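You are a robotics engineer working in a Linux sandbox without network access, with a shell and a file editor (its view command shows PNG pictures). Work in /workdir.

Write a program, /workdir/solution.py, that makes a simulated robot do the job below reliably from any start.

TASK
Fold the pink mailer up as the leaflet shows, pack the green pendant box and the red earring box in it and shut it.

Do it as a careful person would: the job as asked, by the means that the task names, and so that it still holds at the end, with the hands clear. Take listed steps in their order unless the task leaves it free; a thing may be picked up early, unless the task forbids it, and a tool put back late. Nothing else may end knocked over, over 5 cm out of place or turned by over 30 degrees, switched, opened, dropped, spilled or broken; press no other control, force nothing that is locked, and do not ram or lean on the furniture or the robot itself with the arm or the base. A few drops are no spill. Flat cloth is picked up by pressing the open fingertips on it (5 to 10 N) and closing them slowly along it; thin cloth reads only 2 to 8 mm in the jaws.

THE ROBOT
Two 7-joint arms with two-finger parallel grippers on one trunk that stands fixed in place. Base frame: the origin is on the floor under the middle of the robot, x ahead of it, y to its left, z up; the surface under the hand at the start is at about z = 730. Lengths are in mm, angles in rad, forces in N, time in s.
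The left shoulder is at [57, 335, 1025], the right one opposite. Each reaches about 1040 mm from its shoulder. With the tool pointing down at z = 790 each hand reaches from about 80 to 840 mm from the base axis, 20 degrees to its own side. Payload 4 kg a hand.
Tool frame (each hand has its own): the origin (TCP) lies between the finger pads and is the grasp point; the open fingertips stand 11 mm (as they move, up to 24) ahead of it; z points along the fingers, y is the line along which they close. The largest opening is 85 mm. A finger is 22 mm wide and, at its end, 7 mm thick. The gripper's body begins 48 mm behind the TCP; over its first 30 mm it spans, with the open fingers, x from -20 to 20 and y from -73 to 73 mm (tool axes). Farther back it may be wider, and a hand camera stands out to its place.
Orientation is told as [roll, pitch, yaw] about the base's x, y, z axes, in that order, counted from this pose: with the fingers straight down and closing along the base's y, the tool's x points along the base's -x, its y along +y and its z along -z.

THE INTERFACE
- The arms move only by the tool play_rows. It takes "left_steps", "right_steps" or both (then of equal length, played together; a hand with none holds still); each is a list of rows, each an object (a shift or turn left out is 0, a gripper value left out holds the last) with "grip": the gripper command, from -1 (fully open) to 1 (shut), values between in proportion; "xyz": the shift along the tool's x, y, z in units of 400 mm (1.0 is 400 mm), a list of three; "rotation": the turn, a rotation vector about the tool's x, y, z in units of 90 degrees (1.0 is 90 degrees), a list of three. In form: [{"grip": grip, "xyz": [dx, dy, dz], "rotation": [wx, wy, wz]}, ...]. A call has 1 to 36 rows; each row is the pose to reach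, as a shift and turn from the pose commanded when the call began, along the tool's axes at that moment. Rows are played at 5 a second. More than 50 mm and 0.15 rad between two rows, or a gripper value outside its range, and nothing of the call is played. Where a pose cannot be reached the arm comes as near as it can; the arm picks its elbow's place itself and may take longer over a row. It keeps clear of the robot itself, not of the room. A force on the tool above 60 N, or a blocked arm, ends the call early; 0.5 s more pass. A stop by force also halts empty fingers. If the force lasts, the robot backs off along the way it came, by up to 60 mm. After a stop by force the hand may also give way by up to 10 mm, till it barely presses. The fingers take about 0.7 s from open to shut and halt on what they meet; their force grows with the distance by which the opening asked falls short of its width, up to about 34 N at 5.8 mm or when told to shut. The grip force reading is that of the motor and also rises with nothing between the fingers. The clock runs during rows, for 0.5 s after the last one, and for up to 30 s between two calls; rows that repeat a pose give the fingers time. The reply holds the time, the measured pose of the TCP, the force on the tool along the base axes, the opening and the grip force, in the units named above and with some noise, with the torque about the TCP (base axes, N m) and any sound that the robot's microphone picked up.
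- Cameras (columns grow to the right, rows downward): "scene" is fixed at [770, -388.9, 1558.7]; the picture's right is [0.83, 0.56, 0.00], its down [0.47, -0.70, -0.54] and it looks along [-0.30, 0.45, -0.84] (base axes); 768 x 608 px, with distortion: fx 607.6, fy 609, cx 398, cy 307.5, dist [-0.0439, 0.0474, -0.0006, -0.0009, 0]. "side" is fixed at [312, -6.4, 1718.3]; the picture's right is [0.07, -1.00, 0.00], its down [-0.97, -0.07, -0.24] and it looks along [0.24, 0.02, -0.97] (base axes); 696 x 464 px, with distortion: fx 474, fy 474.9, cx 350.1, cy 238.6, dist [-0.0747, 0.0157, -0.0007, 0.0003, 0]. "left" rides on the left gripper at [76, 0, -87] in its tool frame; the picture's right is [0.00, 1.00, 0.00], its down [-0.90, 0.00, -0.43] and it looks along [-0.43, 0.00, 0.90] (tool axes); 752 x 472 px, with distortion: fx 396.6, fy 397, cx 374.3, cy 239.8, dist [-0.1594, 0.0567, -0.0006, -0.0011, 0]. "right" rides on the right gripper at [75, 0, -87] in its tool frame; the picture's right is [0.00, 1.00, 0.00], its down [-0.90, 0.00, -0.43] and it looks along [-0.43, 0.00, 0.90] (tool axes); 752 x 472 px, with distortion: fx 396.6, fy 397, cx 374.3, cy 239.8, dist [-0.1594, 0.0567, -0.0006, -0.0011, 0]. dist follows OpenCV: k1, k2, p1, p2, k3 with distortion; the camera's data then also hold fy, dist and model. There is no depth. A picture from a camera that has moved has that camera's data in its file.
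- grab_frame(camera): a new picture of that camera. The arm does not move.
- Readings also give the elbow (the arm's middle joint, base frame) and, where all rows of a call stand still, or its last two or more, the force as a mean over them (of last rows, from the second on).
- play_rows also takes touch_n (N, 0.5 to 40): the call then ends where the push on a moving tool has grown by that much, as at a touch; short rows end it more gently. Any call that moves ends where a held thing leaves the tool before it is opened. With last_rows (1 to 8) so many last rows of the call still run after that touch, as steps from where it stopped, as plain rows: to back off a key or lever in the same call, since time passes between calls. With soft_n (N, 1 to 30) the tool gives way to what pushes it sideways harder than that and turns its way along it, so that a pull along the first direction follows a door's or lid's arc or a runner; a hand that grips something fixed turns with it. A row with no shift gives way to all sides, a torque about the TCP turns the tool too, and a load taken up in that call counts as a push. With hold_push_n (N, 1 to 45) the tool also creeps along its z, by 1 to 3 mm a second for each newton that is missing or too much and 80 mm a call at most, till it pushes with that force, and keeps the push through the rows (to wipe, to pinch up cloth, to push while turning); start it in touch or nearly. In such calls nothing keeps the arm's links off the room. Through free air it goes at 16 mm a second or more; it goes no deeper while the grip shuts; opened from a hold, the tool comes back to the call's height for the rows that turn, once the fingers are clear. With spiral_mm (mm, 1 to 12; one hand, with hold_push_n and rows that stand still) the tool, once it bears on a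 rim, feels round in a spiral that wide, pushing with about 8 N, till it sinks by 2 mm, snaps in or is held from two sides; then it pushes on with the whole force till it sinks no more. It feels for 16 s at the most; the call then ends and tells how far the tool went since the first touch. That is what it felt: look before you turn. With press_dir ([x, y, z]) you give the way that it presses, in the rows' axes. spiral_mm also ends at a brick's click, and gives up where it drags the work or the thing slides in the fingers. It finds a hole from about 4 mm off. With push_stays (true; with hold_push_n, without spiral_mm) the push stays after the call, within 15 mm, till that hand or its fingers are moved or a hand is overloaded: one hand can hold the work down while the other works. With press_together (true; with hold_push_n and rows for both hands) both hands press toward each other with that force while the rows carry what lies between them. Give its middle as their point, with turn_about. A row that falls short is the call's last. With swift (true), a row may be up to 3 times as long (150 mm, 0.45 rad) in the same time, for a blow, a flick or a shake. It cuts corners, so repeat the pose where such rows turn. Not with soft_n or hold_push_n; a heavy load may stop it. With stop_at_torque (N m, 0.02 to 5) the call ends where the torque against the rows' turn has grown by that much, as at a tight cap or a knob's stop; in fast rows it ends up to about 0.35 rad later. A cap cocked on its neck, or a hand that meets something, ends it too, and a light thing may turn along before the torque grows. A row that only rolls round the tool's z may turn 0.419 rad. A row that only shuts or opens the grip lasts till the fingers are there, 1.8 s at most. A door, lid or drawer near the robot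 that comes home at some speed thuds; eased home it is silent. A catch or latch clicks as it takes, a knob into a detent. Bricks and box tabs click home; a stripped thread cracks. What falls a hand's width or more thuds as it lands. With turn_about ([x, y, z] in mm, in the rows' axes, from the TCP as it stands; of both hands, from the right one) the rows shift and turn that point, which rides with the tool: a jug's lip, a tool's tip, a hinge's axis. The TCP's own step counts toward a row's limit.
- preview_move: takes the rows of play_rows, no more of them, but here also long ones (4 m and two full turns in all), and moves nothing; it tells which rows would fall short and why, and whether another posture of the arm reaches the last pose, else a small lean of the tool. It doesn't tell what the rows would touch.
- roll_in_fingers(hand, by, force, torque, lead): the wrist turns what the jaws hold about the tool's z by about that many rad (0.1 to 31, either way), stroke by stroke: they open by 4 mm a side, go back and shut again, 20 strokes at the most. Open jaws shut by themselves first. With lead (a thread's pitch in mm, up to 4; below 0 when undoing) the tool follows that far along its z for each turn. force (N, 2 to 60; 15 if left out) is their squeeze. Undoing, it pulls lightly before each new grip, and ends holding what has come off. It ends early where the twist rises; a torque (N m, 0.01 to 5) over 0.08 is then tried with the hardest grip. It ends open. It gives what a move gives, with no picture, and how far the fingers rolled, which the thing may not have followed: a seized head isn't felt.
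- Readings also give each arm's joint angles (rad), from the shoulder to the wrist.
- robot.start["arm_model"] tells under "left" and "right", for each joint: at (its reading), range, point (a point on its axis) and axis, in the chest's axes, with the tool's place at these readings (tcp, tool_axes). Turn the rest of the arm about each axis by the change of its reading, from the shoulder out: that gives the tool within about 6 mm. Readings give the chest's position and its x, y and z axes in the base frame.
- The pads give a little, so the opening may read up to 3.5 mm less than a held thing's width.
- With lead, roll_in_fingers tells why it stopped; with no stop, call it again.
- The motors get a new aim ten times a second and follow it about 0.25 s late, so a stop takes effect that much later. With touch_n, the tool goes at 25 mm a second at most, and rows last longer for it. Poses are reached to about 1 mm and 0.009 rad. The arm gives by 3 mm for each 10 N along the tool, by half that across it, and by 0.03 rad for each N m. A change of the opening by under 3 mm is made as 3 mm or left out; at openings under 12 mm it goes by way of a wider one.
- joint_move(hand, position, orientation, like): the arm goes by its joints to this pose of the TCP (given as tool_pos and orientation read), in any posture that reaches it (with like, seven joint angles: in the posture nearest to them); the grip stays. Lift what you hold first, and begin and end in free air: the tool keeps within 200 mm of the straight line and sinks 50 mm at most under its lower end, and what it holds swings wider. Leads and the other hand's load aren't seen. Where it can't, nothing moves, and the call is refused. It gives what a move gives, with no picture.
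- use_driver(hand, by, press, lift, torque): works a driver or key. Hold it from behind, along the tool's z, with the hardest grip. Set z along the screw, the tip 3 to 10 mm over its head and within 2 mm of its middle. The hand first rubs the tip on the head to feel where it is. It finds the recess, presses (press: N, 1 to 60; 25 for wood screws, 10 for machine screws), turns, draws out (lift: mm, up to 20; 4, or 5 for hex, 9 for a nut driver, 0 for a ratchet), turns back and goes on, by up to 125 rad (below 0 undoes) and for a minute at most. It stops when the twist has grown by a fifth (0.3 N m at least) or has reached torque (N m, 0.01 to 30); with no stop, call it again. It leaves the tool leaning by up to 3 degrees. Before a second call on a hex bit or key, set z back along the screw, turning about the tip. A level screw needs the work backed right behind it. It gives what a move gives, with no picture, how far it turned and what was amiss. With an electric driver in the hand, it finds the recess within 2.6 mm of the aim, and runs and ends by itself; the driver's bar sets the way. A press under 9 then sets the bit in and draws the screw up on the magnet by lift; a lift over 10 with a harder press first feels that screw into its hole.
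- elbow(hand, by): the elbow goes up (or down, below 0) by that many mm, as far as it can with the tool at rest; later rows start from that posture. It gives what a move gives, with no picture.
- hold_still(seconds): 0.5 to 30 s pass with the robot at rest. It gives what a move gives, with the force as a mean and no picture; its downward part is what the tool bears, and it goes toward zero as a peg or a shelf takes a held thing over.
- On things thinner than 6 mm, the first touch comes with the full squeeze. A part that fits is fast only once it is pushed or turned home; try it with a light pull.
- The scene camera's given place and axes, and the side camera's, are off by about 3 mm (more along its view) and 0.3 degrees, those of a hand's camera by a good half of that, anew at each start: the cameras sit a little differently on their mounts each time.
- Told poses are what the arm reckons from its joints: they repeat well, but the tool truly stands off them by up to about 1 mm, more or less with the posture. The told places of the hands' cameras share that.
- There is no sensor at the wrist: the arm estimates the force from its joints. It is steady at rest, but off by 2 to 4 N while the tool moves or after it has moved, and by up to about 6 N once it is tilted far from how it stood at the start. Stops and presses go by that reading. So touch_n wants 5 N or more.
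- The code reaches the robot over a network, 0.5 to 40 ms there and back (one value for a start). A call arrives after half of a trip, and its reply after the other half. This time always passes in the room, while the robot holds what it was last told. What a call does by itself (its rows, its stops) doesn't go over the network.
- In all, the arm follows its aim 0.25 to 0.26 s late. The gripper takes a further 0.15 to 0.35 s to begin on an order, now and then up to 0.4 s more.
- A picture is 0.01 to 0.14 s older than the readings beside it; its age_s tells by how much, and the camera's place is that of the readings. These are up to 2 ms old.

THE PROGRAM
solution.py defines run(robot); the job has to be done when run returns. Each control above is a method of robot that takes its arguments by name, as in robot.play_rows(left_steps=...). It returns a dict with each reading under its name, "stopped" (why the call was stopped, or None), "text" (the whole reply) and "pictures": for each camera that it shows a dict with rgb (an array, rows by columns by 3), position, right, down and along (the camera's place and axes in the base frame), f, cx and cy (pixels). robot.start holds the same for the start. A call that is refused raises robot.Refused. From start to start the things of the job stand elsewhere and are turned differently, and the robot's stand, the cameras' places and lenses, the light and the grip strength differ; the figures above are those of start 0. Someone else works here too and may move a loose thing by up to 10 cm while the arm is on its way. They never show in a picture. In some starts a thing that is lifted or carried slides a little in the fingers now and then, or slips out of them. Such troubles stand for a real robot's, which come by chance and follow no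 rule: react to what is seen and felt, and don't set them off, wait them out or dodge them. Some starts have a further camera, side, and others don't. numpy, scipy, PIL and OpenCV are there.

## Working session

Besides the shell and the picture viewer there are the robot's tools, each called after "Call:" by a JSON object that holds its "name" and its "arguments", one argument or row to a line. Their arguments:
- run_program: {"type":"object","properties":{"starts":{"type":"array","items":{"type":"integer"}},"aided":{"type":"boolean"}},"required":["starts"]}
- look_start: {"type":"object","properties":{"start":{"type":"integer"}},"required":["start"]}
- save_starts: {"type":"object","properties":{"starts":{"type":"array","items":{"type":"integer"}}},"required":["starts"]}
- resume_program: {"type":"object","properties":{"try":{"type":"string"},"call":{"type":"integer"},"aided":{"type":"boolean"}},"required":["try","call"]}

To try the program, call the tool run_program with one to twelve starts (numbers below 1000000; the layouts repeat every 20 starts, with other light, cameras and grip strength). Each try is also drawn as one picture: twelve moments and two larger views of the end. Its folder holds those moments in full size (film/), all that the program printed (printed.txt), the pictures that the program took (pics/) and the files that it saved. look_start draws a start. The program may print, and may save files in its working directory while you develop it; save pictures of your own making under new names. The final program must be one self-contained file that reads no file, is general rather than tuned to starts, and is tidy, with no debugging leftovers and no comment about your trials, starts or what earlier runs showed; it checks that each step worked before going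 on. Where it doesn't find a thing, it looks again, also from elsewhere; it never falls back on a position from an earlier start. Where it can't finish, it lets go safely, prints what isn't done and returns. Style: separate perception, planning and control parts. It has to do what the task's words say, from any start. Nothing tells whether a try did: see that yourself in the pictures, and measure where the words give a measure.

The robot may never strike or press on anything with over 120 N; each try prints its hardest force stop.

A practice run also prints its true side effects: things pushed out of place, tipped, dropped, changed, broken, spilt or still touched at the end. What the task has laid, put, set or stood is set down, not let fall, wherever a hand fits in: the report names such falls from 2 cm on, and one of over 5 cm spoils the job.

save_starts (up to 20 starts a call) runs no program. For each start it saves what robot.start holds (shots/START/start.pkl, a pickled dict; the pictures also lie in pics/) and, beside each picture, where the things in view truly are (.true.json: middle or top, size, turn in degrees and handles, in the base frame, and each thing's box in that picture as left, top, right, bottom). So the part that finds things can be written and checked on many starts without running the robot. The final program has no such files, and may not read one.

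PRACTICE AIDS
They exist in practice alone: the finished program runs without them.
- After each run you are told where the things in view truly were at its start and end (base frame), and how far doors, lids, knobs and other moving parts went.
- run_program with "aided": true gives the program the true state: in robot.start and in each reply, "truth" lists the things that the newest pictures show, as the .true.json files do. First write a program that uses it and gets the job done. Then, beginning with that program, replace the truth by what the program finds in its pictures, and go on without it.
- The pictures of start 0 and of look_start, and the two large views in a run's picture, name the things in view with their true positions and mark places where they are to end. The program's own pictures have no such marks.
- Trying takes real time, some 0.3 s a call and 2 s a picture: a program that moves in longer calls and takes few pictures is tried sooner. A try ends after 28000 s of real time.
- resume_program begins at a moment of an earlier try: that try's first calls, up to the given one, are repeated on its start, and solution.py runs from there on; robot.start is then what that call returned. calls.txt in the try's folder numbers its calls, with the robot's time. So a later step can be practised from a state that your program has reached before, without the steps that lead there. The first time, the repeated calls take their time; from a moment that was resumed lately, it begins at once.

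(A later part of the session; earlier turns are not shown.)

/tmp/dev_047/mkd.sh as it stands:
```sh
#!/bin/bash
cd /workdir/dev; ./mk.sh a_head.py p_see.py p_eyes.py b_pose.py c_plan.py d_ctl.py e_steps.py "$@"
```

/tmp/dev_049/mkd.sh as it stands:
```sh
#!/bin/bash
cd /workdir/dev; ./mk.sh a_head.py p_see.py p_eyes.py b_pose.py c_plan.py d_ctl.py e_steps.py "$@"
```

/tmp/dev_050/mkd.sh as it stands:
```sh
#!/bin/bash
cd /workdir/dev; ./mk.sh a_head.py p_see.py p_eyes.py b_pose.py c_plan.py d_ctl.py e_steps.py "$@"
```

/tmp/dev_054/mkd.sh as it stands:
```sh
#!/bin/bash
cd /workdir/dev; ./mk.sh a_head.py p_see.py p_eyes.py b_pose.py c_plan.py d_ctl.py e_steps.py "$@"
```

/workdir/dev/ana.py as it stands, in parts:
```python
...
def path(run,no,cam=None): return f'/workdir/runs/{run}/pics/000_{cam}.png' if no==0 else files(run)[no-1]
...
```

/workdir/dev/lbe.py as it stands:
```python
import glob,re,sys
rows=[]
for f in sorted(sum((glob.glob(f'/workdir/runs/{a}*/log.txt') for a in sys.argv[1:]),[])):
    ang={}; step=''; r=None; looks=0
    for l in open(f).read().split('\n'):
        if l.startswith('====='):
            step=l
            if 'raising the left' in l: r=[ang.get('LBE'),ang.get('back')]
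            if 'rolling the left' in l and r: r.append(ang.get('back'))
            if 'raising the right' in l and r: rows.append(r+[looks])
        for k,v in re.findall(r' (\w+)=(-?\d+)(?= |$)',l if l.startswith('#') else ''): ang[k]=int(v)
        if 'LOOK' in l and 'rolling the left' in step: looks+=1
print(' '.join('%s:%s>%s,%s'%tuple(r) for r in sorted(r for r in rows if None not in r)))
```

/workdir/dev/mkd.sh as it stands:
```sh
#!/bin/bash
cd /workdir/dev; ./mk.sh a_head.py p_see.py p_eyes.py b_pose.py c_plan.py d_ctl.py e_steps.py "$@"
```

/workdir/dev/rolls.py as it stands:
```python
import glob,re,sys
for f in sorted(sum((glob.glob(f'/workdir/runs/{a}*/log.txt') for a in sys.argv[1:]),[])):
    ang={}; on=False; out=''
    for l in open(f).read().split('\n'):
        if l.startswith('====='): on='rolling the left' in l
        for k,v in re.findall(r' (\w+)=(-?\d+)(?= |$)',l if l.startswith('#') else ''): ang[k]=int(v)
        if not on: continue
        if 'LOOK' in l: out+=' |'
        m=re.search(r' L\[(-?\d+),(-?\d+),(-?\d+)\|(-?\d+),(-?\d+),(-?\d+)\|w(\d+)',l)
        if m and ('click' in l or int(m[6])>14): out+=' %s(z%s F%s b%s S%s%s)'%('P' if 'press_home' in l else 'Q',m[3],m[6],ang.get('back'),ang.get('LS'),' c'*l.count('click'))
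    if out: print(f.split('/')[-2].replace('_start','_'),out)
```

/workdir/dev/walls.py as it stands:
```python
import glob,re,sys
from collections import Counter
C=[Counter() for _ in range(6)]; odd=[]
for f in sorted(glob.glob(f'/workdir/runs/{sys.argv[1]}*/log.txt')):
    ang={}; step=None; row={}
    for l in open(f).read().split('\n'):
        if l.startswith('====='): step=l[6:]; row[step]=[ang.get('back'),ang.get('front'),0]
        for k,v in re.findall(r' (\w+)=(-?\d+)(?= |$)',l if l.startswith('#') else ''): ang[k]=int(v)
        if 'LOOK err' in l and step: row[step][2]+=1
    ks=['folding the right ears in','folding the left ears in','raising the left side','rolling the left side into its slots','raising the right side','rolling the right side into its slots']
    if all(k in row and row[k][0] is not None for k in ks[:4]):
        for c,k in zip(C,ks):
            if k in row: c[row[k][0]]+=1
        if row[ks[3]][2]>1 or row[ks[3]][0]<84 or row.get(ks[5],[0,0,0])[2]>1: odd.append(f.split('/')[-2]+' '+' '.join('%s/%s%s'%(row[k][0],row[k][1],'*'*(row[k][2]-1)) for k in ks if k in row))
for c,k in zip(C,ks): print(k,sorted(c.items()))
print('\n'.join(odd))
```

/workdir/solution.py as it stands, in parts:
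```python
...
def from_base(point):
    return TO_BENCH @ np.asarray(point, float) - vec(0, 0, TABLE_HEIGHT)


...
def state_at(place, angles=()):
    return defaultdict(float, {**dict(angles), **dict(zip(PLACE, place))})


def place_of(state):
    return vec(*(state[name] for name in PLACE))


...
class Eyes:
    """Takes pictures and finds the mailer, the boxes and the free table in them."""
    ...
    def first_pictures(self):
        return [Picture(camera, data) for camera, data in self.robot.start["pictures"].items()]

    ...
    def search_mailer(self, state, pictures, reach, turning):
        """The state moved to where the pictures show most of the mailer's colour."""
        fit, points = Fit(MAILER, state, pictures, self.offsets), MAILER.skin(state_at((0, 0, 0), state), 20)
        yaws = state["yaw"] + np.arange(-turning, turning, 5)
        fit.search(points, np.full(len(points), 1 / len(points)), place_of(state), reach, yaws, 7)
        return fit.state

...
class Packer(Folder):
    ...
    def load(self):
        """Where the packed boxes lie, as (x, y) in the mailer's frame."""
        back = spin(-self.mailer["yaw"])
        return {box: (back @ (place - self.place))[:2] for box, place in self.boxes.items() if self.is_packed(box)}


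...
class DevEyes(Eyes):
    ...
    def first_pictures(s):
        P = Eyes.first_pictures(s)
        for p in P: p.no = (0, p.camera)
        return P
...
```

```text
truly, at the start (base frame, mm): pink mailer middle [429.0, 189.0, 731.0], turned -119.0 degrees; green pendant box middle [641.0, -98.0, 740.0], turned -109.0 degrees; pink mailer inside top [432.0, 187.0, 733.0], turned -119.0 degrees; red earring box middle [490.0, -103.0, 741.0], turned -91.0 degrees; pink mailer left outer wall middle [485.0, 290.0, 731.0], turned to -0.0 degrees (shut 90.0, open 0.0); folded teal t-shirt middle [465.0, -252.0, 760.0], turned -89.0 degrees; pink mailer left wall top middle [503.0, 321.0, 731.0], turned to 0.0 degrees (shut 90.0, open 0.0); pink mailer left back ear middle [554.0, 237.0, 731.0], turned to 0.0 degrees (shut 90.0, open 0.0); pink mailer left front ear middle [405.0, 321.0, 731.0], turned to -0.0 degrees (shut 90.0, open 0.0); pink mailer left inner wall middle [520.0, 352.0, 731.0], turned to 0.0 degrees (shut 90.0, open 0.0); folded teal t-shirt middle [473.0, -248.0, 740.0], turned -91.0 degrees; pink mailer back wall middle [504.0, 146.0, 731.0], turned to -0.0 degrees (shut 90.0, open 0.0); pink mailer front wall middle [354.0, 231.0, 731.0], turned to 0.0 degrees (shut 90.0, open 0.0); pink mailer left lid wing middle [625.0, 188.0, 731.0], turned to 0.0 degrees (shut 90.0, open 0.0); pink mailer lid middle [578.0, 105.0, 731.0], turned to -0.0 degrees (shut 90.0, open 0.0); pink mailer right outer wall middle [372.0, 88.0, 731.0], turned to -0.0 degrees (shut 90.0, open 0.0)
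truly, at the end (base frame, mm): pink mailer middle [406.0, 128.0, 731.0], turned -91.0 degrees; green pendant box middle [408.0, 163.0, 743.0], turned -91.0 degrees; pink mailer inside top [410.0, 128.0, 733.0], turned -91.0 degrees; red earring box middle [408.0, 91.0, 744.0], turned -1.0 degrees; pink mailer right wall top middle [405.0, 47.0, 796.0], turned to 93.0 degrees (shut 90.0, open 0.0); pink mailer right outer wall middle [405.0, 44.0, 764.0], turned to 89.6 degrees (shut 90.0, open 0.0); pink mailer left wall top middle [407.0, 208.0, 796.0], turned to 92.6 degrees (shut 90.0, open 0.0); pink mailer right front ear middle [375.0, 48.0, 763.0], turned to 89.5 degrees (shut 90.0, open 0.0); pink mailer right lid wing middle [407.0, 56.0, 770.0], turned to 91.4 degrees (shut 90.0, open 0.0); pink mailer right inner wall middle [405.0, 51.0, 764.0], turned to 86.4 degrees (shut 90.0, open 0.0); pink mailer right back ear middle [435.0, 47.0, 762.0], turned to 89.5 degrees (shut 90.0, open 0.0); pink mailer left front ear middle [376.0, 208.0, 763.0], turned to 89.5 degrees (shut 90.0, open 0.0); pink mailer left outer wall middle [407.0, 211.0, 764.0], turned to 89.6 degrees (shut 90.0, open 0.0); pink mailer left inner wall middle [407.0, 204.0, 764.0], turned to 86.8 degrees (shut 90.0, open 0.0); pink mailer left lid wing middle [408.0, 199.0, 770.0], turned to 92.3 degrees (shut 90.0, open 0.0); pink mailer left back ear middle [436.0, 207.0, 762.0], turned to 89.5 degrees (shut 90.0, open 0.0)
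truly, parts that move: pink mailer left outer wall turns from 90 (shut) to 0 (open) degrees: -0 at the start, -0 to 90.4 on the way, 89.6 at the end; pink mailer left wall top turns from 90 (shut) to 0 (open) degrees: 0 at the start, -4.7 to 95.9 on the way, 92.6 at the end; pink mailer left back ear turns from 90 (shut) to 0 (open) degrees: 0 at the start, -27.8 to 152 on the way, 89.5 at the end; pink mailer left front ear turns from 90 (shut) to 0 (open) degrees: -0 at the start, -41.5 to 159.5 on the way, 89.5 at the end; pink mailer left inner wall turns from 90 (shut) to 0 (open) degrees: 0 at the start, 0 to 109.8 on the way, 86.8 at the end; pink mailer back wall turns from 90 (shut) to 0 (open) degrees: -0 at the start, -0 to 148.3 on the way, 91.1 at the end; pink mailer front wall turns from 90 (shut) to 0 (open) degrees: 0 at the start, 0 to 152.1 on the way, 89.2 at the end; pink mailer left lid wing turns from 90 (shut) to 0 (open) degrees: 0 at the start, 0 to 158.2 on the way, 92.3 at the end
Done #349 t722
back=91 flap=88 front=89 LBE=90 LFE=90 LI=87 LO=90 LS=93 LW=92 lid=91 RBE=90 RFE=90 RI=86 RO=90 RS=93 RW=91 -128,406,-1

start 97: the program ran to its end; ended at 711 s after 355 calls; force stops 0; side effects: none; picture: runs/066_start97/film.png
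truly, at the start (base frame, mm): pink mailer middle [368.0, 122.0, 731.0], turned -120.0 degrees; green pendant box middle [641.0, -136.0, 740.0], turned -96.0 degrees; pink mailer inside top [371.0, 120.0, 733.0], turned -120.0 degrees; red earring box middle [502.0, -151.0, 741.0], turned -109.0 degrees; folded teal t-shirt middle [465.0, -302.0, 760.0], turned -89.0 degrees; folded teal t-shirt middle [473.0, -298.0, 740.0], turned -91.0 degrees; pink mailer right lid wing middle [469.0, -46.0, 731.0], turned to 0.0 degrees (shut 90.0, open 0.0); pink mailer left outer wall middle [425.0, 223.0, 731.0], turned to -0.0 degrees (shut 90.0, open 0.0); pink mailer left back ear middle [493.0, 170.0, 731.0], turned to 0.0 degrees (shut 90.0, open 0.0); pink mailer tuck flap middle [587.0, -3.0, 731.0], turned to -0.0 degrees (shut 90.0, open 0.0); pink mailer back wall middle [443.0, 79.0, 731.0], turned to -0.0 degrees (shut 90.0, open 0.0); pink mailer left wall top middle [443.0, 254.0, 731.0], turned to 0.0 degrees (shut 90.0, open 0.0); pink mailer left front ear middle [345.0, 254.0, 731.0], turned to -0.0 degrees (shut 90.0, open 0.0); pink mailer left inner wall middle [460.0, 285.0, 731.0], turned to 0.0 degrees (shut 90.0, open 0.0); pink mailer right back ear middle [390.0, -10.0, 731.0], turned to 0.0 degrees (shut 90.0, open 0.0); pink mailer lid middle [517.0, 37.0, 731.0], turned to -0.0 degrees (shut 90.0, open 0.0)
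truly, at the end (base frame, mm): pink mailer middle [404.0, 73.0, 731.0], turned -91.0 degrees; green pendant box middle [406.0, 109.0, 743.0], turned -91.0 degrees; pink mailer inside top [408.0, 73.0, 733.0], turned -91.0 degrees; red earring box middle [406.0, 38.0, 744.0], turned -1.0 degrees; pink mailer right wall top middle [404.0, -7.0, 796.0], turned to 93.0 degrees (shut 90.0, open 0.0); pink mailer right outer wall middle [404.0, -10.0, 764.0], turned to 89.6 degrees (shut 90.0, open 0.0); pink mailer left wall top middle [405.0, 153.0, 796.0], turned to 92.7 degrees (shut 90.0, open 0.0); pink mailer right front ear middle [373.0, -7.0, 763.0], turned to 89.5 degrees (shut 90.0, open 0.0); pink mailer right inner wall middle [404.0, -3.0, 764.0], turned to 86.4 degrees (shut 90.0, open 0.0); pink mailer right lid wing middle [405.0, 2.0, 770.0], turned to 92.8 degrees (shut 90.0, open 0.0); pink mailer right back ear middle [433.0, -7.0, 762.0], turned to 89.5 degrees (shut 90.0, open 0.0); pink mailer left front ear middle [375.0, 154.0, 763.0], turned to 89.5 degrees (shut 90.0, open 0.0); pink mailer left outer wall middle [405.0, 157.0, 764.0], turned to 89.6 degrees (shut 90.0, open 0.0); pink mailer left inner wall middle [405.0, 150.0, 764.0], turned to 86.7 degrees (shut 90.0, open 0.0); pink mailer left lid wing middle [407.0, 144.0, 770.0], turned to 91.8 degrees (shut 90.0, open 0.0); pink mailer left back ear middle [435.0, 153.0, 762.0], turned to 89.5 degrees (shut 90.0, open 0.0)
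truly, parts that move: pink mailer right lid wing turns from 90 (shut) to 0 (open) degrees: 0 at the start, -0.3 to 159.2 on the way, 92.8 at the end; pink mailer left outer wall turns from 90 (shut) to 0 (open) degrees: -0 at the start, -0 to 90.4 on the way, 89.6 at the end; pink mailer left back ear turns from 90 (shut) to 0 (open) degrees: 0 at the start, -27.8 to 151.8 on the way, 89.5 at the end; pink mailer tuck flap turns from 90 (shut) to 0 (open) degrees: -0 at the start, -0 to 127 on the way, 88.2 at the end; pink mailer back wall turns from 90 (shut) to 0 (open) degrees: -0 at the start, -0 to 148 on the way, 91.1 at the end; pink mailer left wall top turns from 90 (shut) to 0 (open) degrees: 0 at the start, -1.7 to 98.1 on the way, 92.7 at the end; pink mailer left front ear turns from 90 (shut) to 0 (open) degrees: -0 at the start, -39.8 to 158.9 on the way, 89.5 at the end; pink mailer left inner wall turns from 90 (shut) to 0 (open) degrees: 0 at the start, 0 to 108.4 on the way, 86.7 at the end
Done #353 t710
back=91 flap=88 front=89 LBE=90 LFE=90 LI=87 LO=90 LS=93 LW=92 lid=91 RBE=90 RFE=90 RI=86 RO=90 RS=93 RW=93 -73,404,-1
```

```bash
cd /workdir/dev; python3 walls.py 066; python3 lbe.py 066; python3 rolls.py 066; grep -l square_back_wall ../runs/066*/log.txt; grep -c STOP ../runs/066*/log.txt | tr '\n' ' '
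```

```text
folding the right ears in [(85, 3), (86, 9)]
folding the left ears in [(74, 1), (75, 2), (76, 4), (77, 2), (78, 3)]
raising the left side [(86, 10), (87, 2)]
rolling the left side into its slots [(86, 10), (87, 2)]
raising the right side [(87, 9), (88, 3)]
rolling the right side into its slots [(87, 5), (88, 7)]
066_start82 85/89 76/80 86/80 86/80** 88/90 88/88
87:86>86,1 87:86>86,1 87:86>86,1 88:86>86,1 88:86>86,1 89:86>86,1 89:86>86,1 89:87>87,1 90:86>86,3 90:87>87,1 92:86>86,1 94:86>86,1
066_243  Q(z3 F31 b87 S80 c c) P(z67 F32 b87 S94) |
066_80  Q(z4 F36 b87 S83 c c) P(z67 F35 b87 S94) |
066_82  Q(z6 F34 b81 S78) | Q(z5 F32 b81 S78) Q(z5 F41 b81 S78) Q(z5 F40 b81 S78) Q(z5 F41 b91 S78) Q(z5 F40 b91 S78) Q(z5 F41 b91 S78) | Q(z11 F0 b88 S81 c c) Q(z10 F40 b88 S81) P(z67 F26 b88 S94) |
066_83  Q(z6 F37 b87 S83 c c) P(z67 F33 b87 S94) |
066_86  Q(z5 F32 b87 S83 c c) P(z67 F26 b87 S94) |
066_88  Q(z3 F32 b86 S80 c c) P(z67 F34 b88 S94) |
066_91  Q(z3 F33 b87 S82 c c) P(z67 F29 b87 S94) |
066_92  Q(z5 F37 b86 S84 c c) P(z67 F34 b86 S94) |
066_93  Q(z3 F32 b87 S82 c c) P(z67 F31 b87 S94) |
066_94  Q(z3 F31 b87 S81 c c) P(z67 F31 b87 S94) |
066_95  Q(z3 F32 b87 S82 c c) P(z68 F34 b87 S94) |
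066_97  Q(z3 F34 b87 S83 c c) P(z67 F32 b87 S94) |
../runs/066_start82/log.txt
../runs/066_start243/log.txt:5 ../runs/066_start80/log.txt:4 ../runs/066_start82/log.txt:6 ../runs/066_start83/log.txt:6 ../runs/066_start86/log.txt:5 ../runs/066_start88/log.txt:2 ../runs/066_start91/log.txt:7 ../runs/066_start92/log.txt:4 ../runs/066_start93/log.txt:5 ../runs/066_start94/log.txt:4 ../runs/066_start95/log.txt:4 ../runs/066_start97/log.txt:4 
```

```bash
cd /workdir/dev; f=066_start82; n=$(grep -n "raising the left side" ../runs/$f/log.txt | head -1 | cut -d: -f1); m=$(grep -n "raising the right side" ../runs/$f/log.txt | head -1 | cut -d: -f1); sed -n "$((n+22)),${m}p" ../runs/$f/log.txt | grep -v "BOX\|CONFIRM" | sed 's/|j[-0-9,]*\]/]/g' | cut -c1-170; grep -h STOP ../runs/066*/log.txt | sed 's/^#[0-9]* t[0-9]* \([a-z_]*\):[0-9]*\(\/[a-z_]*\)\?.*STOP \(.\{30\}\).*/\1\2 \3/' | sed 's/[0-9]\+/N/g' | sort | uniq -c
```

```text
#177 t373 crease_side:1417/ease R[32,-7,6|1,-1,1|w0] 
#178 t379 look:1181/views L[-128,-95,292|1,-1,-1|w85] R[125,-23,292|0,-2,-0|w85] LO=38
  LOOK err -0.8,0.5,-0.2 sup 0.96 LO=38/38 LI=13/15 0.4s
===== rolling the left side into its slots
#181 t385 roll_side:1428/turn_to L[-175,-5,125|0,-0,-1|w45] R[55,-62,110|0,-1,-0|w60] 
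#184 t389 roll_side:1428/pinch_front_wall R[35,-53,34|1,-1,-1|w3] back=84 front=90
#187 t390 roll_side:1429 L[-162,-4,69|1,0,-2|w45] 
#188 t396 roll_side:1430 L[-69,-4,21|0,0,-2|w33] back=81 LI=77 LO=89 LS=77 STOP stopped in row 25 (left hand): the held thing left the tool; the commanded 
#189 t397 roll_side:1430 L[-69,-3,12|0,3,2|w33] LBE=92 LI=79
#190 t398 roll_side:1431 L[-81,-3,11|-0,1,-0|w9] LBE=90 LI=110 LS=70
#191 t401 roll_side:1432 L[-81,-2,6|-5,-4,34|w9] LI=103 LS=78
#192 t402 roll_side:1435 L[-80,-3,7|1,-0,-1|w30] 
#193 t404 roll_side:1436 L[-80,-4,86|-0,1,-2|w30] 
#194 t406 roll_side:1443/release_front_wall R[51,-58,96|1,-0,-1|w60]  @p-37,437,0
#195 t411 look:1181/views L[-128,-93,292|2,2,-2|w85] R[126,-22,292|-1,-2,-0|w85] 
  LOOK err -0.8,0.1,-0.3 sup 0.93 LO=86/90 LI=-20/101 0.5s
#198 t417 square_back_wall:1392/turn_to L[-34,-25,100|1,1,-1|w0] R[149,-31,100|-3,-3,1|w0] 
#201 t419 square_back_wall:1392/hold_down L[-35,-5,6|1,2,1|w0] LI=101
#202 t420 square_back_wall:1392/press L[-35,-6,5|2,-2,32|w0] front=87
#203 t421 square_back_wall:1392/press L[-35,-6,5|-1,-2,41|w0] 
#206 t424 square_back_wall:1392/fold_ears L[-35,-6,5|-1,-1,40|w0] R[70,94,40|-2,-3,0|w0] 
#207 t427 square_back_wall:1392/fold_ears L[-35,-6,5|-1,-2,41|w0] R[70,65,40|-4,4,1|w0] back=91
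#208 t429 square_back_wall:1392/fold_ears L[-35,-6,5|-0,-2,40|w0] R[154,94,30|-2,-4,0|w0] 
#209 t431 square_back_wall:1392/fold_ears L[-35,-6,5|-0,-1,41|w0] R[149,-31,26|-2,-1,-1|w0] 
#210 t432 square_back_wall:1392/ease L[-35,-6,6|1,1,-1|w0] 
#211 t438 look:1181/views L[-129,-93,293|1,1,-1|w85] R[125,-23,291|-2,-2,-0|w85] 
  LOOK err -0.6,-0.2,-0.2 sup 0.88 LI=-20/100 0.1s
#214 t444 roll_side:1428/turn_to L[-64,-4,100|2,1,-1|w45] R[54,-63,109|1,-1,1|w60] 
#217 t447 roll_side:1428/pinch_front_wall R[35,-54,33|-1,-2,-1|w3] front=90
#220 t448 roll_side:1429 L[-64,-4,101|1,1,-2|w45] 
#221 t452 roll_side:1430 L[-69,-4,11|-0,2,0|w32] back=88 LI=98 LS=81 ['heard: click, click']
#222 t454 roll_side:1431 L[-81,-4,11|-1,2,0|w9] 
#223 t456 roll_side:1432 L[-81,-3,10|-7,-6,40|w9]  @p-36,435,0
#224 t458 roll_side:1435 L[-80,-3,7|2,0,-0|w30] 
#225 t459 roll_side:1436 L[-80,-2,86|1,2,-0|w30] 
#226 t461 roll_side:1439/press_home L[-78,-3,75|0,1,-0|w0] 
#227 t463 roll_side:1439/press_home L[-77,-2,67|-1,-1,26|w0] LI=86 LS=94
#228 t464 roll_side:1439/press_home L[-79,-3,75|0,-0,-2|w0] 
#229 t466 roll_side:1443/release_front_wall R[50,-57,95|0,-1,-0|w60]  @p-37,432,0
#230 t471 look:1181/views L[-128,-90,292|1,1,-2|w85] R[126,-20,291|-0,-2,-1|w85] 
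  LOOK err -1.0,0.2,-0.2 sup 0.97 LO=88/90 LI=92/86 0.4s
===== raising the right side
      1 crease_side stopped in row N (left hand):
      1 crease_side stopped in row N (right hand)
     12 overbend_walls/ease stopped in row N (right hand):
     23 pack/set_down stopped in row N (right hand):
     15 park/set_down stopped in row N (right hand):
      1 park/touches stopped in row N (right hand):
      1 roll_side stopped in row N (left hand):
      1 roll_side stopped in row N (right hand)
      1 shut_lid stopped in row N (right hand):
```

```bash
cd /workdir/dev; cat p_eyes.py; cat a_head.py; ls /workdir/shots | wc -l; for d in /workdir/shots/*; do ls $d/pics | grep -q side || echo -n "$d "; done; echo; for d in /workdir/runs/06*; do ls $d/pics 2>/dev/null | grep -q side || echo -n "$(basename $d) "; done
```

```text
SIGHTED = 0.55
CELL = 6.0
MAP_X, MAP_Y = np.meshgrid(np.arange(-620, 520, CELL), np.arange(140, 920, CELL))


class Eyes:
    """Takes pictures and finds the mailer, the boxes and the free table in them."""

    def __init__(self, robot):
        self.robot = robot
        self.fixed = [camera for camera in robot.start["pictures"] if camera not in SIGN]
        self.offsets = defaultdict(lambda: np.zeros(len(USUAL_OFFSETS)))

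    def first_pictures(self):
        return [Picture(camera, data) for camera, data in self.robot.start["pictures"].items()]

    def take(self, *cameras):
        return [Picture(camera, self.robot.grab_frame(camera=camera)["pictures"][camera]) for camera in cameras]

    def search_mailer(self, state, pictures, reach, turning):
        """The state moved to where the pictures show most of the mailer's colour."""
        fit, points = Fit(MAILER, state, pictures, self.offsets), MAILER.skin(state_at((0, 0, 0), state), 20)
        yaws = state["yaw"] + np.arange(-turning, turning, 5)
        fit.search(points, np.full(len(points), 1 / len(points)), place_of(state), reach, yaws, 7)
        return fit.state

    def calibrate(self, blank, pictures):
        """Learns the hand cameras' offsets from pairs of their views of the flat blank; gives its state, or
        None if a pair doesn't show it there."""
        fit = Fit(MAILER, blank, pictures, self.offsets).refine().refine(cameras=list(SIGN), widths=(12, 9, 7, 4, 3))
        if min(Fit(MAILER, fit.state, pair, fit.offsets).support(4) for pair in zip(pictures[::2], pictures[1::2])) < SIGHTED:
            return None
        self.offsets = fit.offsets
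        return fit.state

    def follow_mailer(self, state, pictures, hinges, locked):
        """The mailer's state, starting from the expected one. These hinges may have any fold up to the one
        given for each, and the locked ones have just the one given. None if the mailer isn't seen."""
        freedom = {name: 15 if name in hinges else 4 for name in list(MAILER.panels)[1:] if name in hinges or name not in locked}

        def settled(first):
            fit = Fit(MAILER, first, pictures, self.offsets).refine({name: min(5, size) for name, size in freedom.items()})
            for hinge, most in hinges.items():
                fit.scan(hinge, np.arange(most, -34, -4))
            fit.refine(freedom, widths=(6, 4, 3))
            fit.state.update({hinge: min(fit.state[hinge], most) for hinge, most in hinges.items()})
            return fit

        expected = state_at(place_of(state), {**state, **locked})
        fit = settled(expected)
        for guess in (expected, fit.state):
            if fit.support() < 0.82:
                fit = max(fit, settled(self.search_mailer(guess, pictures, 150, 45)), key=Fit.support)
        return fit.state if fit.support() > SIGHTED else None

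    def has_moved(self, state, pictures):
        """Whether close views, which may show little of the mailer, speak against this state."""
        fit = Fit(MAILER, state, pictures, self.offsets)
        if len(fit.strengths()) < 25:
            return False
        before = fit.support()
        after = fit.refine({name: 3 for name in list(MAILER.panels)[1:]}, widths=(24, 12, 6, 4)).support()
        shifted = (np.abs(place_of(fit.state) - place_of(state)) > (6, 6, 3.5)).any()
        return max(before, after) < 0.45 or shifted and after > before

    def find_box(self, box, pictures, centre, reach):
        """The box's place, or None. Only the hands' pictures tell it exactly. At the centre, where it is
        expected, the box may be half hidden."""
        fit = Fit(box, box.state((0, 0, 0)), pictures, self.offsets)
        likeness = fit.search(*box.probes(), centre, reach, range(-90, 90, 10), 4)
        rough, fit.pictures = place_of(fit.state), [picture for picture in pictures if picture.camera in SIGN]
        distance = min(np.linalg.norm(picture.eye[:2] - rough[:2]) / 2 + picture.eye[2] for picture in fit.pictures)
        fit.refine(widths=(int(4500 / distance), int(2200 / distance), 7, 5))
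        if likeness * fit.support(4) > (0.15 if np.linalg.norm((place_of(fit.state) - centre)[:2]) < 18 else 0.3):
            return place_of(fit.state)
        return rough if likeness > 0.55 and len(fit.pictures) < len(pictures) else None

    def clutter(self, pictures, blank, boxes):
        """A map of the bench: 1 where most pictures show something else than bare table, the blank or a
        box, a little where none shows anything."""
        points = np.dstack([MAP_X, MAP_Y, 0 * MAP_X])
        seen = np.array([picture.read("not table", picture.pixels(points, self.offsets)) for picture in pictures])
        views = np.isfinite(seen).sum(axis=0)
        clutter = np.where(views, np.nansum(seen, axis=0) > 0.55 * views, 0.1)
        covered = MAILER.panel_at((points - vec(blank["x"], blank["y"], 0)) @ spin(blank["yaw"])) >= 0
        for x, y, _ in boxes:
            covered |= np.hypot(MAP_X - x, MAP_Y - y) < 50
        clutter = np.where(ndimage.binary_dilation(covered, iterations=2), 0, clutter)
        return ndimage.grey_closing(ndimage.grey_opening(clutter, 3), 7)
"""Folds a card mailer, packs two small boxes into it and shuts it.

Lengths are in mm, angles in degrees, forces in N. All work is done in the bench frame: x to the robot's
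right, y away from it, z up from the table. The mailer's own frame has the same axes when it lies square
with its lid away from the robot, and its origin under the middle of its floor. A thing's state is a dict
of its place (x, y, yaw) and of how far each of its panels is folded.
"""
import re
from collections import defaultdict, namedtuple
from contextlib import suppress
from functools import partial

import cv2
import numpy as np
from scipy import ndimage
from scipy.spatial.transform import Rotation

TABLE_HEIGHT = 730.0
TO_BENCH = np.array([[0.0, -1.0, 0.0], [1.0, 0.0, 0.0], [0.0, 0.0, 1.0]])
LEFT, RIGHT = "left", "right"
OTHER = {LEFT: RIGHT, RIGHT: LEFT}
SIGN = {LEFT: -1, RIGHT: 1}
PLACE = ("x", "y", "yaw")


class Mishap(Exception):
    """Something that spoils one go at a step, which can then be begun anew."""


class Trouble(Exception):
    """Something that keeps the job from going on."""


def vec(*values):
    return np.array(values, float)


def cos(degrees):
    return np.cos(np.radians(degrees))


def sin(degrees):
    return np.sin(np.radians(degrees))


def unit(vectors):
    return vectors / np.maximum(np.linalg.norm(vectors, axis=-1, keepdims=True), 1e-9)


def turn(axis, degrees):
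    """The rotation by so many degrees about a unit axis."""
    x, y, z = axis
    cross = np.array([[0.0, -z, y], [z, 0.0, -x], [-y, x, 0.0]])
    return np.eye(3) + sin(degrees) * cross + (1 - cos(degrees)) * cross @ cross


def spin(degrees):
    return turn((0, 0, 1), degrees)


def from_base(point):
    return TO_BENCH @ np.asarray(point, float) - vec(0, 0, TABLE_HEIGHT)


def to_base(point):
    return TO_BENCH.T @ (point + vec(0, 0, TABLE_HEIGHT))


def state_at(place, angles=()):
    return defaultdict(float, {**dict(angles), **dict(zip(PLACE, place))})


def place_of(state):
    return vec(*(state[name] for name in PLACE))

120

065_start243 
```

```bash
cd /workdir/dev; ./mkd.sh; cp /workdir/solution.py /tmp/sol_I.py; ls /workdir/shots/1000 /workdir/shots/1000/pics; cat > /tmp/noside.py <<'E'
import sys,pickle,json,glob,types
sys.path.insert(0,'/tmp'); import numpy as np
import sol_I as S
errs=[]
for d in sorted(glob.glob('/workdir/shots/*'))[int(sys.argv[1])::2]:
    st=pickle.load(open(d+'/start.pkl','rb')); st['pictures'].pop('side',None)
    T={}
    for f in glob.glob(d+'/pics/*.true.json'):
        j=json.load(open(f)); j=j.get('things',j) if isinstance(j,dict) else j
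        T.update({t['name']:t for t in j})
    t=T['pink mailer']; tp=np.array([*S.from_base(t['centre'])[:2],(t['yaw']+270)%360-180])
    e=S.Eyes(types.SimpleNamespace(start=st))
    g=e.search_mailer(S.state_at(S.TABLE_MIDDLE),e.first_pictures(),380,180)
    errs.append(S.place_of(g)-tp)
    if np.abs(errs[-1]).max()>12: print(d,errs[-1].round())
errs=np.array(errs); print(len(errs),np.abs(errs).max(0).round(1),np.abs(errs).mean(0).round(1))
E
(timeout 560 python3 /tmp/noside.py 0 & timeout 560 python3 /tmp/noside.py 1; wait) 2>&1 | tail -20
```

```text
ok
/workdir/shots/1000:
pics
start.pkl

/workdir/shots/1000/pics:
000_left.json
000_left.png
000_left.true.json
000_right.json
000_right.png
000_right.true.json
000_scene.json
000_scene.png
000_scene.true.json
000_side.json
000_side.png
000_side.true.json
/workdir/shots/1079 [ 14. -16.   1.]
60 [14. 16.  3.] [3.8 3.4 0.9]
/workdir/shots/1026 [-18.  -9.   0.]
60 [18. 10.  3.] [4.1 3.2 1.2]
```

```bash
cd /workdir/dev; grep -c '"side"' /workdir/solution.py; cat > x5.py <<'E'

_run = run
def run(robot):
    robot.start["pictures"].pop("side", None); print(sorted(robot.start["pictures"]))
    _run(robot)
E
./mkd.sh dev_log.py x5.py
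```

```text
0
ok
```

Call:
{"name": "run_program", "arguments": {
  "starts": [96,98,99,101],
  "aided": true
}}

```text
start 96: the program ran to its end; ended at 675 s after 333 calls; force stops 0; side effects: none; picture: runs/067_start96/film.png
truly, at the start (base frame, mm): pink mailer middle [543.0, 122.0, 731.0], turned -102.0 degrees; green pendant box middle [734.0, -193.0, 740.0], turned -95.0 degrees; pink mailer inside top [547.0, 121.0, 733.0], turned -102.0 degrees; red earring box middle [609.0, -150.0, 741.0], turned -97.0 degrees; folded teal t-shirt middle [565.0, -302.0, 760.0], turned -89.0 degrees; pink mailer front wall middle [459.0, 140.0, 731.0], turned to 0.0 degrees (shut 90.0, open 0.0); folded teal t-shirt middle [573.0, -298.0, 740.0], turned -91.0 degrees; pink mailer left front ear middle [481.0, 241.0, 731.0], turned to -0.0 degrees (shut 90.0, open 0.0); pink mailer right inner wall middle [505.0, -61.0, 731.0], turned to 0.0 degrees (shut 90.0, open 0.0); pink mailer right front ear middle [439.0, 38.0, 731.0], turned to -0.0 degrees (shut 90.0, open 0.0); pink mailer right wall top middle [513.0, -27.0, 731.0], turned to 0.0 degrees (shut 90.0, open 0.0); pink mailer left outer wall middle [567.0, 236.0, 731.0], turned to -0.0 degrees (shut 90.0, open 0.0); pink mailer right outer wall middle [520.0, 9.0, 731.0], turned to -0.0 degrees (shut 90.0, open 0.0); pink mailer left wall top middle [574.0, 271.0, 731.0], turned to 0.0 degrees (shut 90.0, open 0.0); pink mailer right back ear middle [606.0, 3.0, 731.0], turned to 0.0 degrees (shut 90.0, open 0.0); pink mailer back wall middle [628.0, 105.0, 731.0], turned to -0.0 degrees (shut 90.0, open 0.0)
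truly, at the end (base frame, mm): pink mailer middle [432.0, 62.0, 731.0], turned -92.0 degrees; green pendant box middle [437.0, 98.0, 743.0], turned -92.0 degrees; red earring box middle [434.0, 27.0, 744.0], turned -2.0 degrees; pink mailer right wall top middle [429.0, -19.0, 796.0], turned to 92.9 degrees (shut 90.0, open 0.0); pink mailer right outer wall middle [429.0, -22.0, 764.0], turned to 89.6 degrees (shut 90.0, open 0.0); pink mailer left wall top middle [435.0, 142.0, 796.0], turned to 92.5 degrees (shut 90.0, open 0.0); pink mailer right inner wall middle [429.0, -15.0, 764.0], turned to 86.4 degrees (shut 90.0, open 0.0); pink mailer right lid wing middle [430.0, -9.0, 770.0], turned to 93.2 degrees (shut 90.0, open 0.0); pink mailer right back ear middle [458.0, -20.0, 762.0], turned to 89.5 degrees (shut 90.0, open 0.0); pink mailer left front ear middle [404.0, 143.0, 763.0], turned to 89.5 degrees (shut 90.0, open 0.0); pink mailer left outer wall middle [435.0, 145.0, 764.0], turned to 89.6 degrees (shut 90.0, open 0.0); pink mailer left inner wall middle [435.0, 138.0, 764.0], turned to 86.8 degrees (shut 90.0, open 0.0); pink mailer left lid wing middle [436.0, 132.0, 770.0], turned to 92.4 degrees (shut 90.0, open 0.0); pink mailer left back ear middle [464.0, 140.0, 762.0], turned to 89.5 degrees (shut 90.0, open 0.0); pink mailer lid middle [432.0, 62.0, 794.0], turned to 91.4 degrees (shut 90.0, open 0.0); pink mailer front wall middle [377.0, 64.0, 764.0], turned to 89.2 degrees (shut 90.0, open 0.0)
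truly, parts that move: pink mailer front wall turns from 90 (shut) to 0 (open) degrees: 0 at the start, 0 to 152.5 on the way, 89.2 at the end; pink mailer left front ear turns from 90 (shut) to 0 (open) degrees: -0 at the start, -42.7 to 157 on the way, 89.5 at the end; pink mailer right inner wall turns from 90 (shut) to 0 (open) degrees: 0 at the start, 0 to 109.5 on the way, 86.4 at the end; pink mailer right front ear turns from 90 (shut) to 0 (open) degrees: -0 at the start, -42.7 to 155.8 on the way, 89.5 at the end; pink mailer right wall top turns from 90 (shut) to 0 (open) degrees: 0 at the start, -4.5 to 99.2 on the way, 92.9 at the end; pink mailer left outer wall turns from 90 (shut) to 0 (open) degrees: -0 at the start, -0.3 to 90.4 on the way, 89.6 at the end; pink mailer right outer wall turns from 90 (shut) to 0 (open) degrees: -0 at the start, -0.1 to 90.4 on the way, 89.6 at the end; pink mailer left wall top turns from 90 (shut) to 0 (open) degrees: 0 at the start, -5.5 to 97.7 on the way, 92.5 at the end
['left', 'right', 'scene']
Done #331 t675
back=91 flap=88 front=89 LBE=90 LFE=90 LI=87 LO=90 LS=92 LW=92 lid=91 RBE=90 RFE=90 RI=86 RO=90 RS=93 RW=93 -62,432,-2

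start 98: the program ran to its end; ended at 716 s after 350 calls; force stops 0; side effects: none; picture: runs/067_start98/film.png
truly, at the start (base frame, mm): pink mailer middle [426.0, 125.0, 731.0], turned -84.0 degrees; green pendant box middle [702.0, -120.0, 740.0], turned -113.0 degrees; pink mailer inside top [430.0, 125.0, 733.0], turned -84.0 degrees; red earring box middle [562.0, -76.0, 741.0], turned -82.0 degrees; folded teal t-shirt middle [515.0, -251.0, 760.0], turned -89.0 degrees; folded teal t-shirt middle [523.0, -248.0, 740.0], turned -91.0 degrees; pink mailer left wall top middle [410.0, 276.0, 731.0], turned to 0.0 degrees (shut 90.0, open 0.0); pink mailer left inner wall middle [406.0, 311.0, 731.0], turned to 0.0 degrees (shut 90.0, open 0.0); pink mailer left back ear middle [499.0, 237.0, 731.0], turned to 0.0 degrees (shut 90.0, open 0.0); pink mailer left outer wall middle [414.0, 240.0, 731.0], turned to -0.0 degrees (shut 90.0, open 0.0); pink mailer right inner wall middle [445.0, -61.0, 731.0], turned to 0.0 degrees (shut 90.0, open 0.0); pink mailer left lid wing middle [586.0, 238.0, 731.0], turned to 0.0 degrees (shut 90.0, open 0.0); pink mailer left front ear middle [330.0, 219.0, 731.0], turned to -0.0 degrees (shut 90.0, open 0.0); pink mailer right wall top middle [442.0, -26.0, 731.0], turned to 0.0 degrees (shut 90.0, open 0.0); pink mailer back wall middle [512.0, 134.0, 731.0], turned to -0.0 degrees (shut 90.0, open 0.0); pink mailer lid middle [596.0, 143.0, 731.0], turned to -0.0 degrees (shut 90.0, open 0.0)
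truly, at the end (base frame, mm): pink mailer middle [403.0, 106.0, 731.0], turned -90.0 degrees; green pendant box middle [403.0, 139.0, 743.0], turned -90.0 degrees; pink mailer inside top [407.0, 106.0, 733.0], turned -90.0 degrees; red earring box middle [405.0, 69.0, 744.0], turned 1.0 degrees; pink mailer right wall top middle [403.0, 26.0, 796.0], turned to 92.9 degrees (shut 90.0, open 0.0); pink mailer right outer wall middle [403.0, 23.0, 764.0], turned to 89.6 degrees (shut 90.0, open 0.0); pink mailer left wall top middle [402.0, 186.0, 796.0], turned to 92.7 degrees (shut 90.0, open 0.0); pink mailer right front ear middle [372.0, 26.0, 763.0], turned to 89.5 degrees (shut 90.0, open 0.0); pink mailer right lid wing middle [404.0, 35.0, 770.0], turned to 91.4 degrees (shut 90.0, open 0.0); pink mailer right inner wall middle [403.0, 30.0, 764.0], turned to 86.5 degrees (shut 90.0, open 0.0); pink mailer right back ear middle [432.0, 26.0, 762.0], turned to 89.5 degrees (shut 90.0, open 0.0); pink mailer left front ear middle [372.0, 186.0, 763.0], turned to 89.5 degrees (shut 90.0, open 0.0); pink mailer left outer wall middle [402.0, 190.0, 764.0], turned to 89.6 degrees (shut 90.0, open 0.0); pink mailer left inner wall middle [402.0, 183.0, 764.0], turned to 86.6 degrees (shut 90.0, open 0.0); pink mailer left lid wing middle [404.0, 177.0, 770.0], turned to 93.2 degrees (shut 90.0, open 0.0); pink mailer left back ear middle [432.0, 186.0, 762.0], turned to 89.5 degrees (shut 90.0, open 0.0)
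truly, parts that move: pink mailer left wall top turns from 90 (shut) to 0 (open) degrees: 0 at the start, -5.4 to 98.8 on the way, 92.7 at the end; pink mailer left inner wall turns from 90 (shut) to 0 (open) degrees: 0 at the start, 0 to 109.3 on the way, 86.6 at the end; pink mailer left back ear turns from 90 (shut) to 0 (open) degrees: 0 at the start, -27.8 to 149.1 on the way, 89.5 at the end; pink mailer left outer wall turns from 90 (shut) to 0 (open) degrees: -0 at the start, -0 to 90.4 on the way, 89.6 at the end; pink mailer right inner wall turns from 90 (shut) to 0 (open) degrees: 0 at the start, 0 to 109.4 on the way, 86.5 at the end; pink mailer left lid wing turns from 90 (shut) to 0 (open) degrees: 0 at the start, 0 to 159.7 on the way, 93.2 at the end; pink mailer left front ear turns from 90 (shut) to 0 (open) degrees: -0 at the start, -37.7 to 159.4 on the way, 89.5 at the end; pink mailer right wall top turns from 90 (shut) to 0 (open) degrees: 0 at the start, -4.7 to 99.2 on the way, 92.9 at the end
['left', 'right', 'scene']
Done #348 t715
back=91 flap=88 front=89 LBE=90 LFE=90 LI=87 LO=90 LS=93 LW=93 lid=91 RBE=90 RFE=90 RI=86 RO=90 RS=93 RW=91 -106,403,0

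start 99: the program ran to its end; ended at 695 s after 361 calls; force stops 0; side effects: none; picture: runs/067_start99/film.png
truly, at the start (base frame, mm): pink mailer middle [361.0, 263.0, 731.0], turned -111.0 degrees; green pendant box middle [603.0, 28.0, 740.0], turned -83.0 degrees; pink mailer inside top [365.0, 262.0, 733.0], turned -111.0 degrees; red earring box middle [494.0, 23.0, 741.0], turned -90.0 degrees; folded teal t-shirt middle [465.0, -152.0, 760.0], turned -89.0 degrees; folded teal t-shirt middle [473.0, -148.0, 740.0], turned -91.0 degrees; blue t-shirt middle [588.0, 652.0, 757.0], its own corners (two of the hem, then the upper outer ends) [[636.0, 707.0, 769.0], [638.0, 556.0, 736.0], [492.0, 637.0, 735.0], [619.0, 726.0, 761.0]], the middle of its top edge [633.0, 718.0, 736.0], 25% lying open; shirt tray middle [490.0, 644.0, 750.0], turned -90.0 degrees; purple t-shirt middle [396.0, 635.0, 754.0], its own corners (two of the hem, then the upper outer ends) [[352.0, 657.0, 735.0], [384.0, 653.0, 736.0], [334.0, 666.0, 737.0], [427.0, 581.0, 735.0]], the middle of its top edge [404.0, 704.0, 736.0], 28% lying open; pink mailer left inner wall middle [427.0, 438.0, 731.0], turned to 0.0 degrees (shut 90.0, open 0.0); pink mailer right lid wing middle [488.0, 113.0, 731.0], turned to 0.0 degrees (shut 90.0, open 0.0); pink mailer left wall top middle [415.0, 405.0, 731.0], turned to 0.0 degrees (shut 90.0, open 0.0); pink mailer right back ear middle [404.0, 136.0, 731.0], turned to 0.0 degrees (shut 90.0, open 0.0); pink mailer right inner wall middle [295.0, 88.0, 731.0], turned to 0.0 degrees (shut 90.0, open 0.0); pink mailer left outer wall middle [402.0, 372.0, 731.0], turned to -0.0 degrees (shut 90.0, open 0.0); pink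 mailer left back ear middle [478.0, 330.0, 731.0], turned to 0.0 degrees (shut 90.0, open 0.0)
truly, at the end (base frame, mm): pink mailer middle [426.0, 231.0, 731.0], turned -90.0 degrees; green pendant box middle [425.0, 265.0, 743.0], turned -89.0 degrees; pink mailer inside top [430.0, 231.0, 733.0], turned -90.0 degrees; red earring box middle [428.0, 195.0, 744.0], turned -90.0 degrees; pink mailer right wall top middle [426.0, 151.0, 796.0], turned to 93.1 degrees (shut 90.0, open 0.0); pink mailer right outer wall middle [426.0, 147.0, 764.0], turned to 89.6 degrees (shut 90.0, open 0.0); pink mailer left wall top middle [425.0, 311.0, 796.0], turned to 92.7 degrees (shut 90.0, open 0.0); pink mailer right front ear middle [395.0, 151.0, 763.0], turned to 89.5 degrees (shut 90.0, open 0.0); pink mailer right lid wing middle [427.0, 160.0, 770.0], turned to 92.1 degrees (shut 90.0, open 0.0); pink mailer right inner wall middle [426.0, 155.0, 764.0], turned to 86.3 degrees (shut 90.0, open 0.0); pink mailer right back ear middle [455.0, 151.0, 762.0], turned to 89.5 degrees (shut 90.0, open 0.0); pink mailer left front ear middle [395.0, 311.0, 763.0], turned to 89.5 degrees (shut 90.0, open 0.0); pink mailer left outer wall middle [425.0, 315.0, 764.0], turned to 89.6 degrees (shut 90.0, open 0.0); pink mailer left inner wall middle [425.0, 307.0, 764.0], turned to 86.7 degrees (shut 90.0, open 0.0); pink mailer left lid wing middle [427.0, 302.0, 770.0], turned to 92.1 degrees (shut 90.0, open 0.0); pink mailer left back ear middle [455.0, 311.0, 762.0], turned to 89.5 degrees (shut 90.0, open 0.0)
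truly, parts that move: pink mailer left inner wall turns from 90 (shut) to 0 (open) degrees: 0 at the start, 0 to 109.1 on the way, 86.7 at the end; pink mailer right lid wing turns from 90 (shut) to 0 (open) degrees: 0 at the start, -0.6 to 158.4 on the way, 92.1 at the end; pink mailer left wall top turns from 90 (shut) to 0 (open) degrees: 0 at the start, -5.4 to 95.3 on the way, 92.7 at the end; pink mailer right back ear turns from 90 (shut) to 0 (open) degrees: 0 at the start, -27.9 to 159 on the way, 89.5 at the end; pink mailer right inner wall turns from 90 (shut) to 0 (open) degrees: 0 at the start, -4 to 108 on the way, 86.3 at the end; pink mailer left outer wall turns from 90 (shut) to 0 (open) degrees: -0 at the start, -0 to 90.4 on the way, 89.6 at the end; pink mailer left back ear turns from 90 (shut) to 0 (open) degrees: 0 at the start, -27.9 to 153.5 on the way, 89.5 at the end; pink mailer left front ear turns from 90 (shut) to 0 (open) degrees: -0 at the start, -41.1 to 157.9 on the way, 89.5 at the end
['left', 'right', 'scene']
Done #359 t694
back=91 flap=88 front=89 LBE=90 LFE=90 LI=87 LO=90 LS=93 LW=92 lid=91 RBE=90 RFE=90 RI=86 RO=90 RS=93 RW=92 -231,426,0

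start 101: the program ran to its end; ended at 777 s after 399 calls; force stops 0; side effects: none; picture: runs/067_start101/film.png
truly, at the start (base frame, mm): pink mailer middle [406.0, 69.0, 731.0], turned -117.0 degrees; green pendant box middle [649.0, -181.0, 740.0], turned -78.0 degrees; pink mailer inside top [410.0, 67.0, 733.0], turned -117.0 degrees; red earring box middle [519.0, -159.0, 741.0], turned -90.0 degrees; folded teal t-shirt middle [465.0, -302.0, 760.0], turned -89.0 degrees; folded teal t-shirt middle [473.0, -298.0, 740.0], turned -91.0 degrees; pink mailer left back ear middle [530.0, 122.0, 731.0], turned to 0.0 degrees (shut 90.0, open 0.0); pink mailer left outer wall middle [460.0, 172.0, 731.0], turned to -0.0 degrees (shut 90.0, open 0.0); pink mailer left wall top middle [476.0, 204.0, 731.0], turned to 0.0 degrees (shut 90.0, open 0.0); pink mailer left inner wall middle [492.0, 235.0, 731.0], turned to 0.0 degrees (shut 90.0, open 0.0); pink mailer right lid wing middle [515.0, -95.0, 731.0], turned to 0.0 degrees (shut 90.0, open 0.0); pink mailer left lid wing middle [603.0, 76.0, 731.0], turned to 0.0 degrees (shut 90.0, open 0.0); pink mailer back wall middle [483.0, 29.0, 731.0], turned to -0.0 degrees (shut 90.0, open 0.0); pink mailer left front ear middle [378.0, 200.0, 731.0], turned to -0.0 degrees (shut 90.0, open 0.0); pink mailer right back ear middle [434.0, -62.0, 731.0], turned to 0.0 degrees (shut 90.0, open 0.0); pink mailer lid middle [559.0, -9.0, 731.0], turned to -0.0 degrees (shut 90.0, open 0.0)
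truly, at the end (base frame, mm): pink mailer middle [395.0, 76.0, 731.0], turned -92.0 degrees; green pendant box middle [399.0, 113.0, 743.0], turned -92.0 degrees; pink mailer inside top [399.0, 76.0, 733.0], turned -92.0 degrees; red earring box middle [398.0, 41.0, 744.0], turned -2.0 degrees; pink mailer right wall top middle [392.0, -4.0, 796.0], turned to 93.0 degrees (shut 90.0, open 0.0); pink mailer right outer wall middle [392.0, -7.0, 764.0], turned to 89.6 degrees (shut 90.0, open 0.0); pink mailer left wall top middle [398.0, 157.0, 796.0], turned to 92.5 degrees (shut 90.0, open 0.0); pink mailer right lid wing middle [394.0, 5.0, 770.0], turned to 91.3 degrees (shut 90.0, open 0.0); pink mailer right inner wall middle [392.0, 0.0, 764.0], turned to 86.3 degrees (shut 90.0, open 0.0); pink mailer right back ear middle [422.0, -5.0, 762.0], turned to 89.5 degrees (shut 90.0, open 0.0); pink mailer right front ear middle [362.0, -3.0, 763.0], turned to 89.5 degrees (shut 90.0, open 0.0); pink mailer left front ear middle [367.0, 158.0, 763.0], turned to 89.5 degrees (shut 90.0, open 0.0); pink mailer left outer wall middle [398.0, 160.0, 764.0], turned to 89.6 degrees (shut 90.0, open 0.0); pink mailer left inner wall middle [397.0, 153.0, 764.0], turned to 86.8 degrees (shut 90.0, open 0.0); pink mailer left lid wing middle [399.0, 147.0, 770.0], turned to 93.8 degrees (shut 90.0, open 0.0); pink mailer left back ear middle [427.0, 156.0, 762.0], turned to 89.5 degrees (shut 90.0, open 0.0)
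truly, parts that move: pink mailer left back ear turns from 90 (shut) to 0 (open) degrees: 0 at the start, -27.9 to 154.4 on the way, 89.5 at the end; pink mailer left outer wall turns from 90 (shut) to 0 (open) degrees: -0 at the start, -0.2 to 90.4 on the way, 89.6 at the end; pink mailer left wall top turns from 90 (shut) to 0 (open) degrees: 0 at the start, -4.8 to 96.6 on the way, 92.5 at the end; pink mailer left inner wall turns from 90 (shut) to 0 (open) degrees: 0 at the start, 0 to 109.5 on the way, 86.8 at the end; pink mailer right lid wing turns from 90 (shut) to 0 (open) degrees: 0 at the start, -0.4 to 157.9 on the way, 91.3 at the end; pink mailer left lid wing turns from 90 (shut) to 0 (open) degrees: 0 at the start, 0 to 160.8 on the way, 93.8 at the end; pink mailer back wall turns from 90 (shut) to 0 (open) degrees: -0 at the start, -0 to 148.4 on the way, 91.2 at the end; pink mailer left front ear turns from 90 (shut) to 0 (open) degrees: -0 at the start, -38.2 to 157.5 on the way, 89.5 at the end
['left', 'right', 'scene']
Done #397 t776
back=91 flap=88 front=89 LBE=90 LFE=90 LI=87 LO=90 LS=92 LW=94 lid=91 RBE=90 RFE=90 RI=86 RO=90 RS=93 RW=91 -76,395,-2
```

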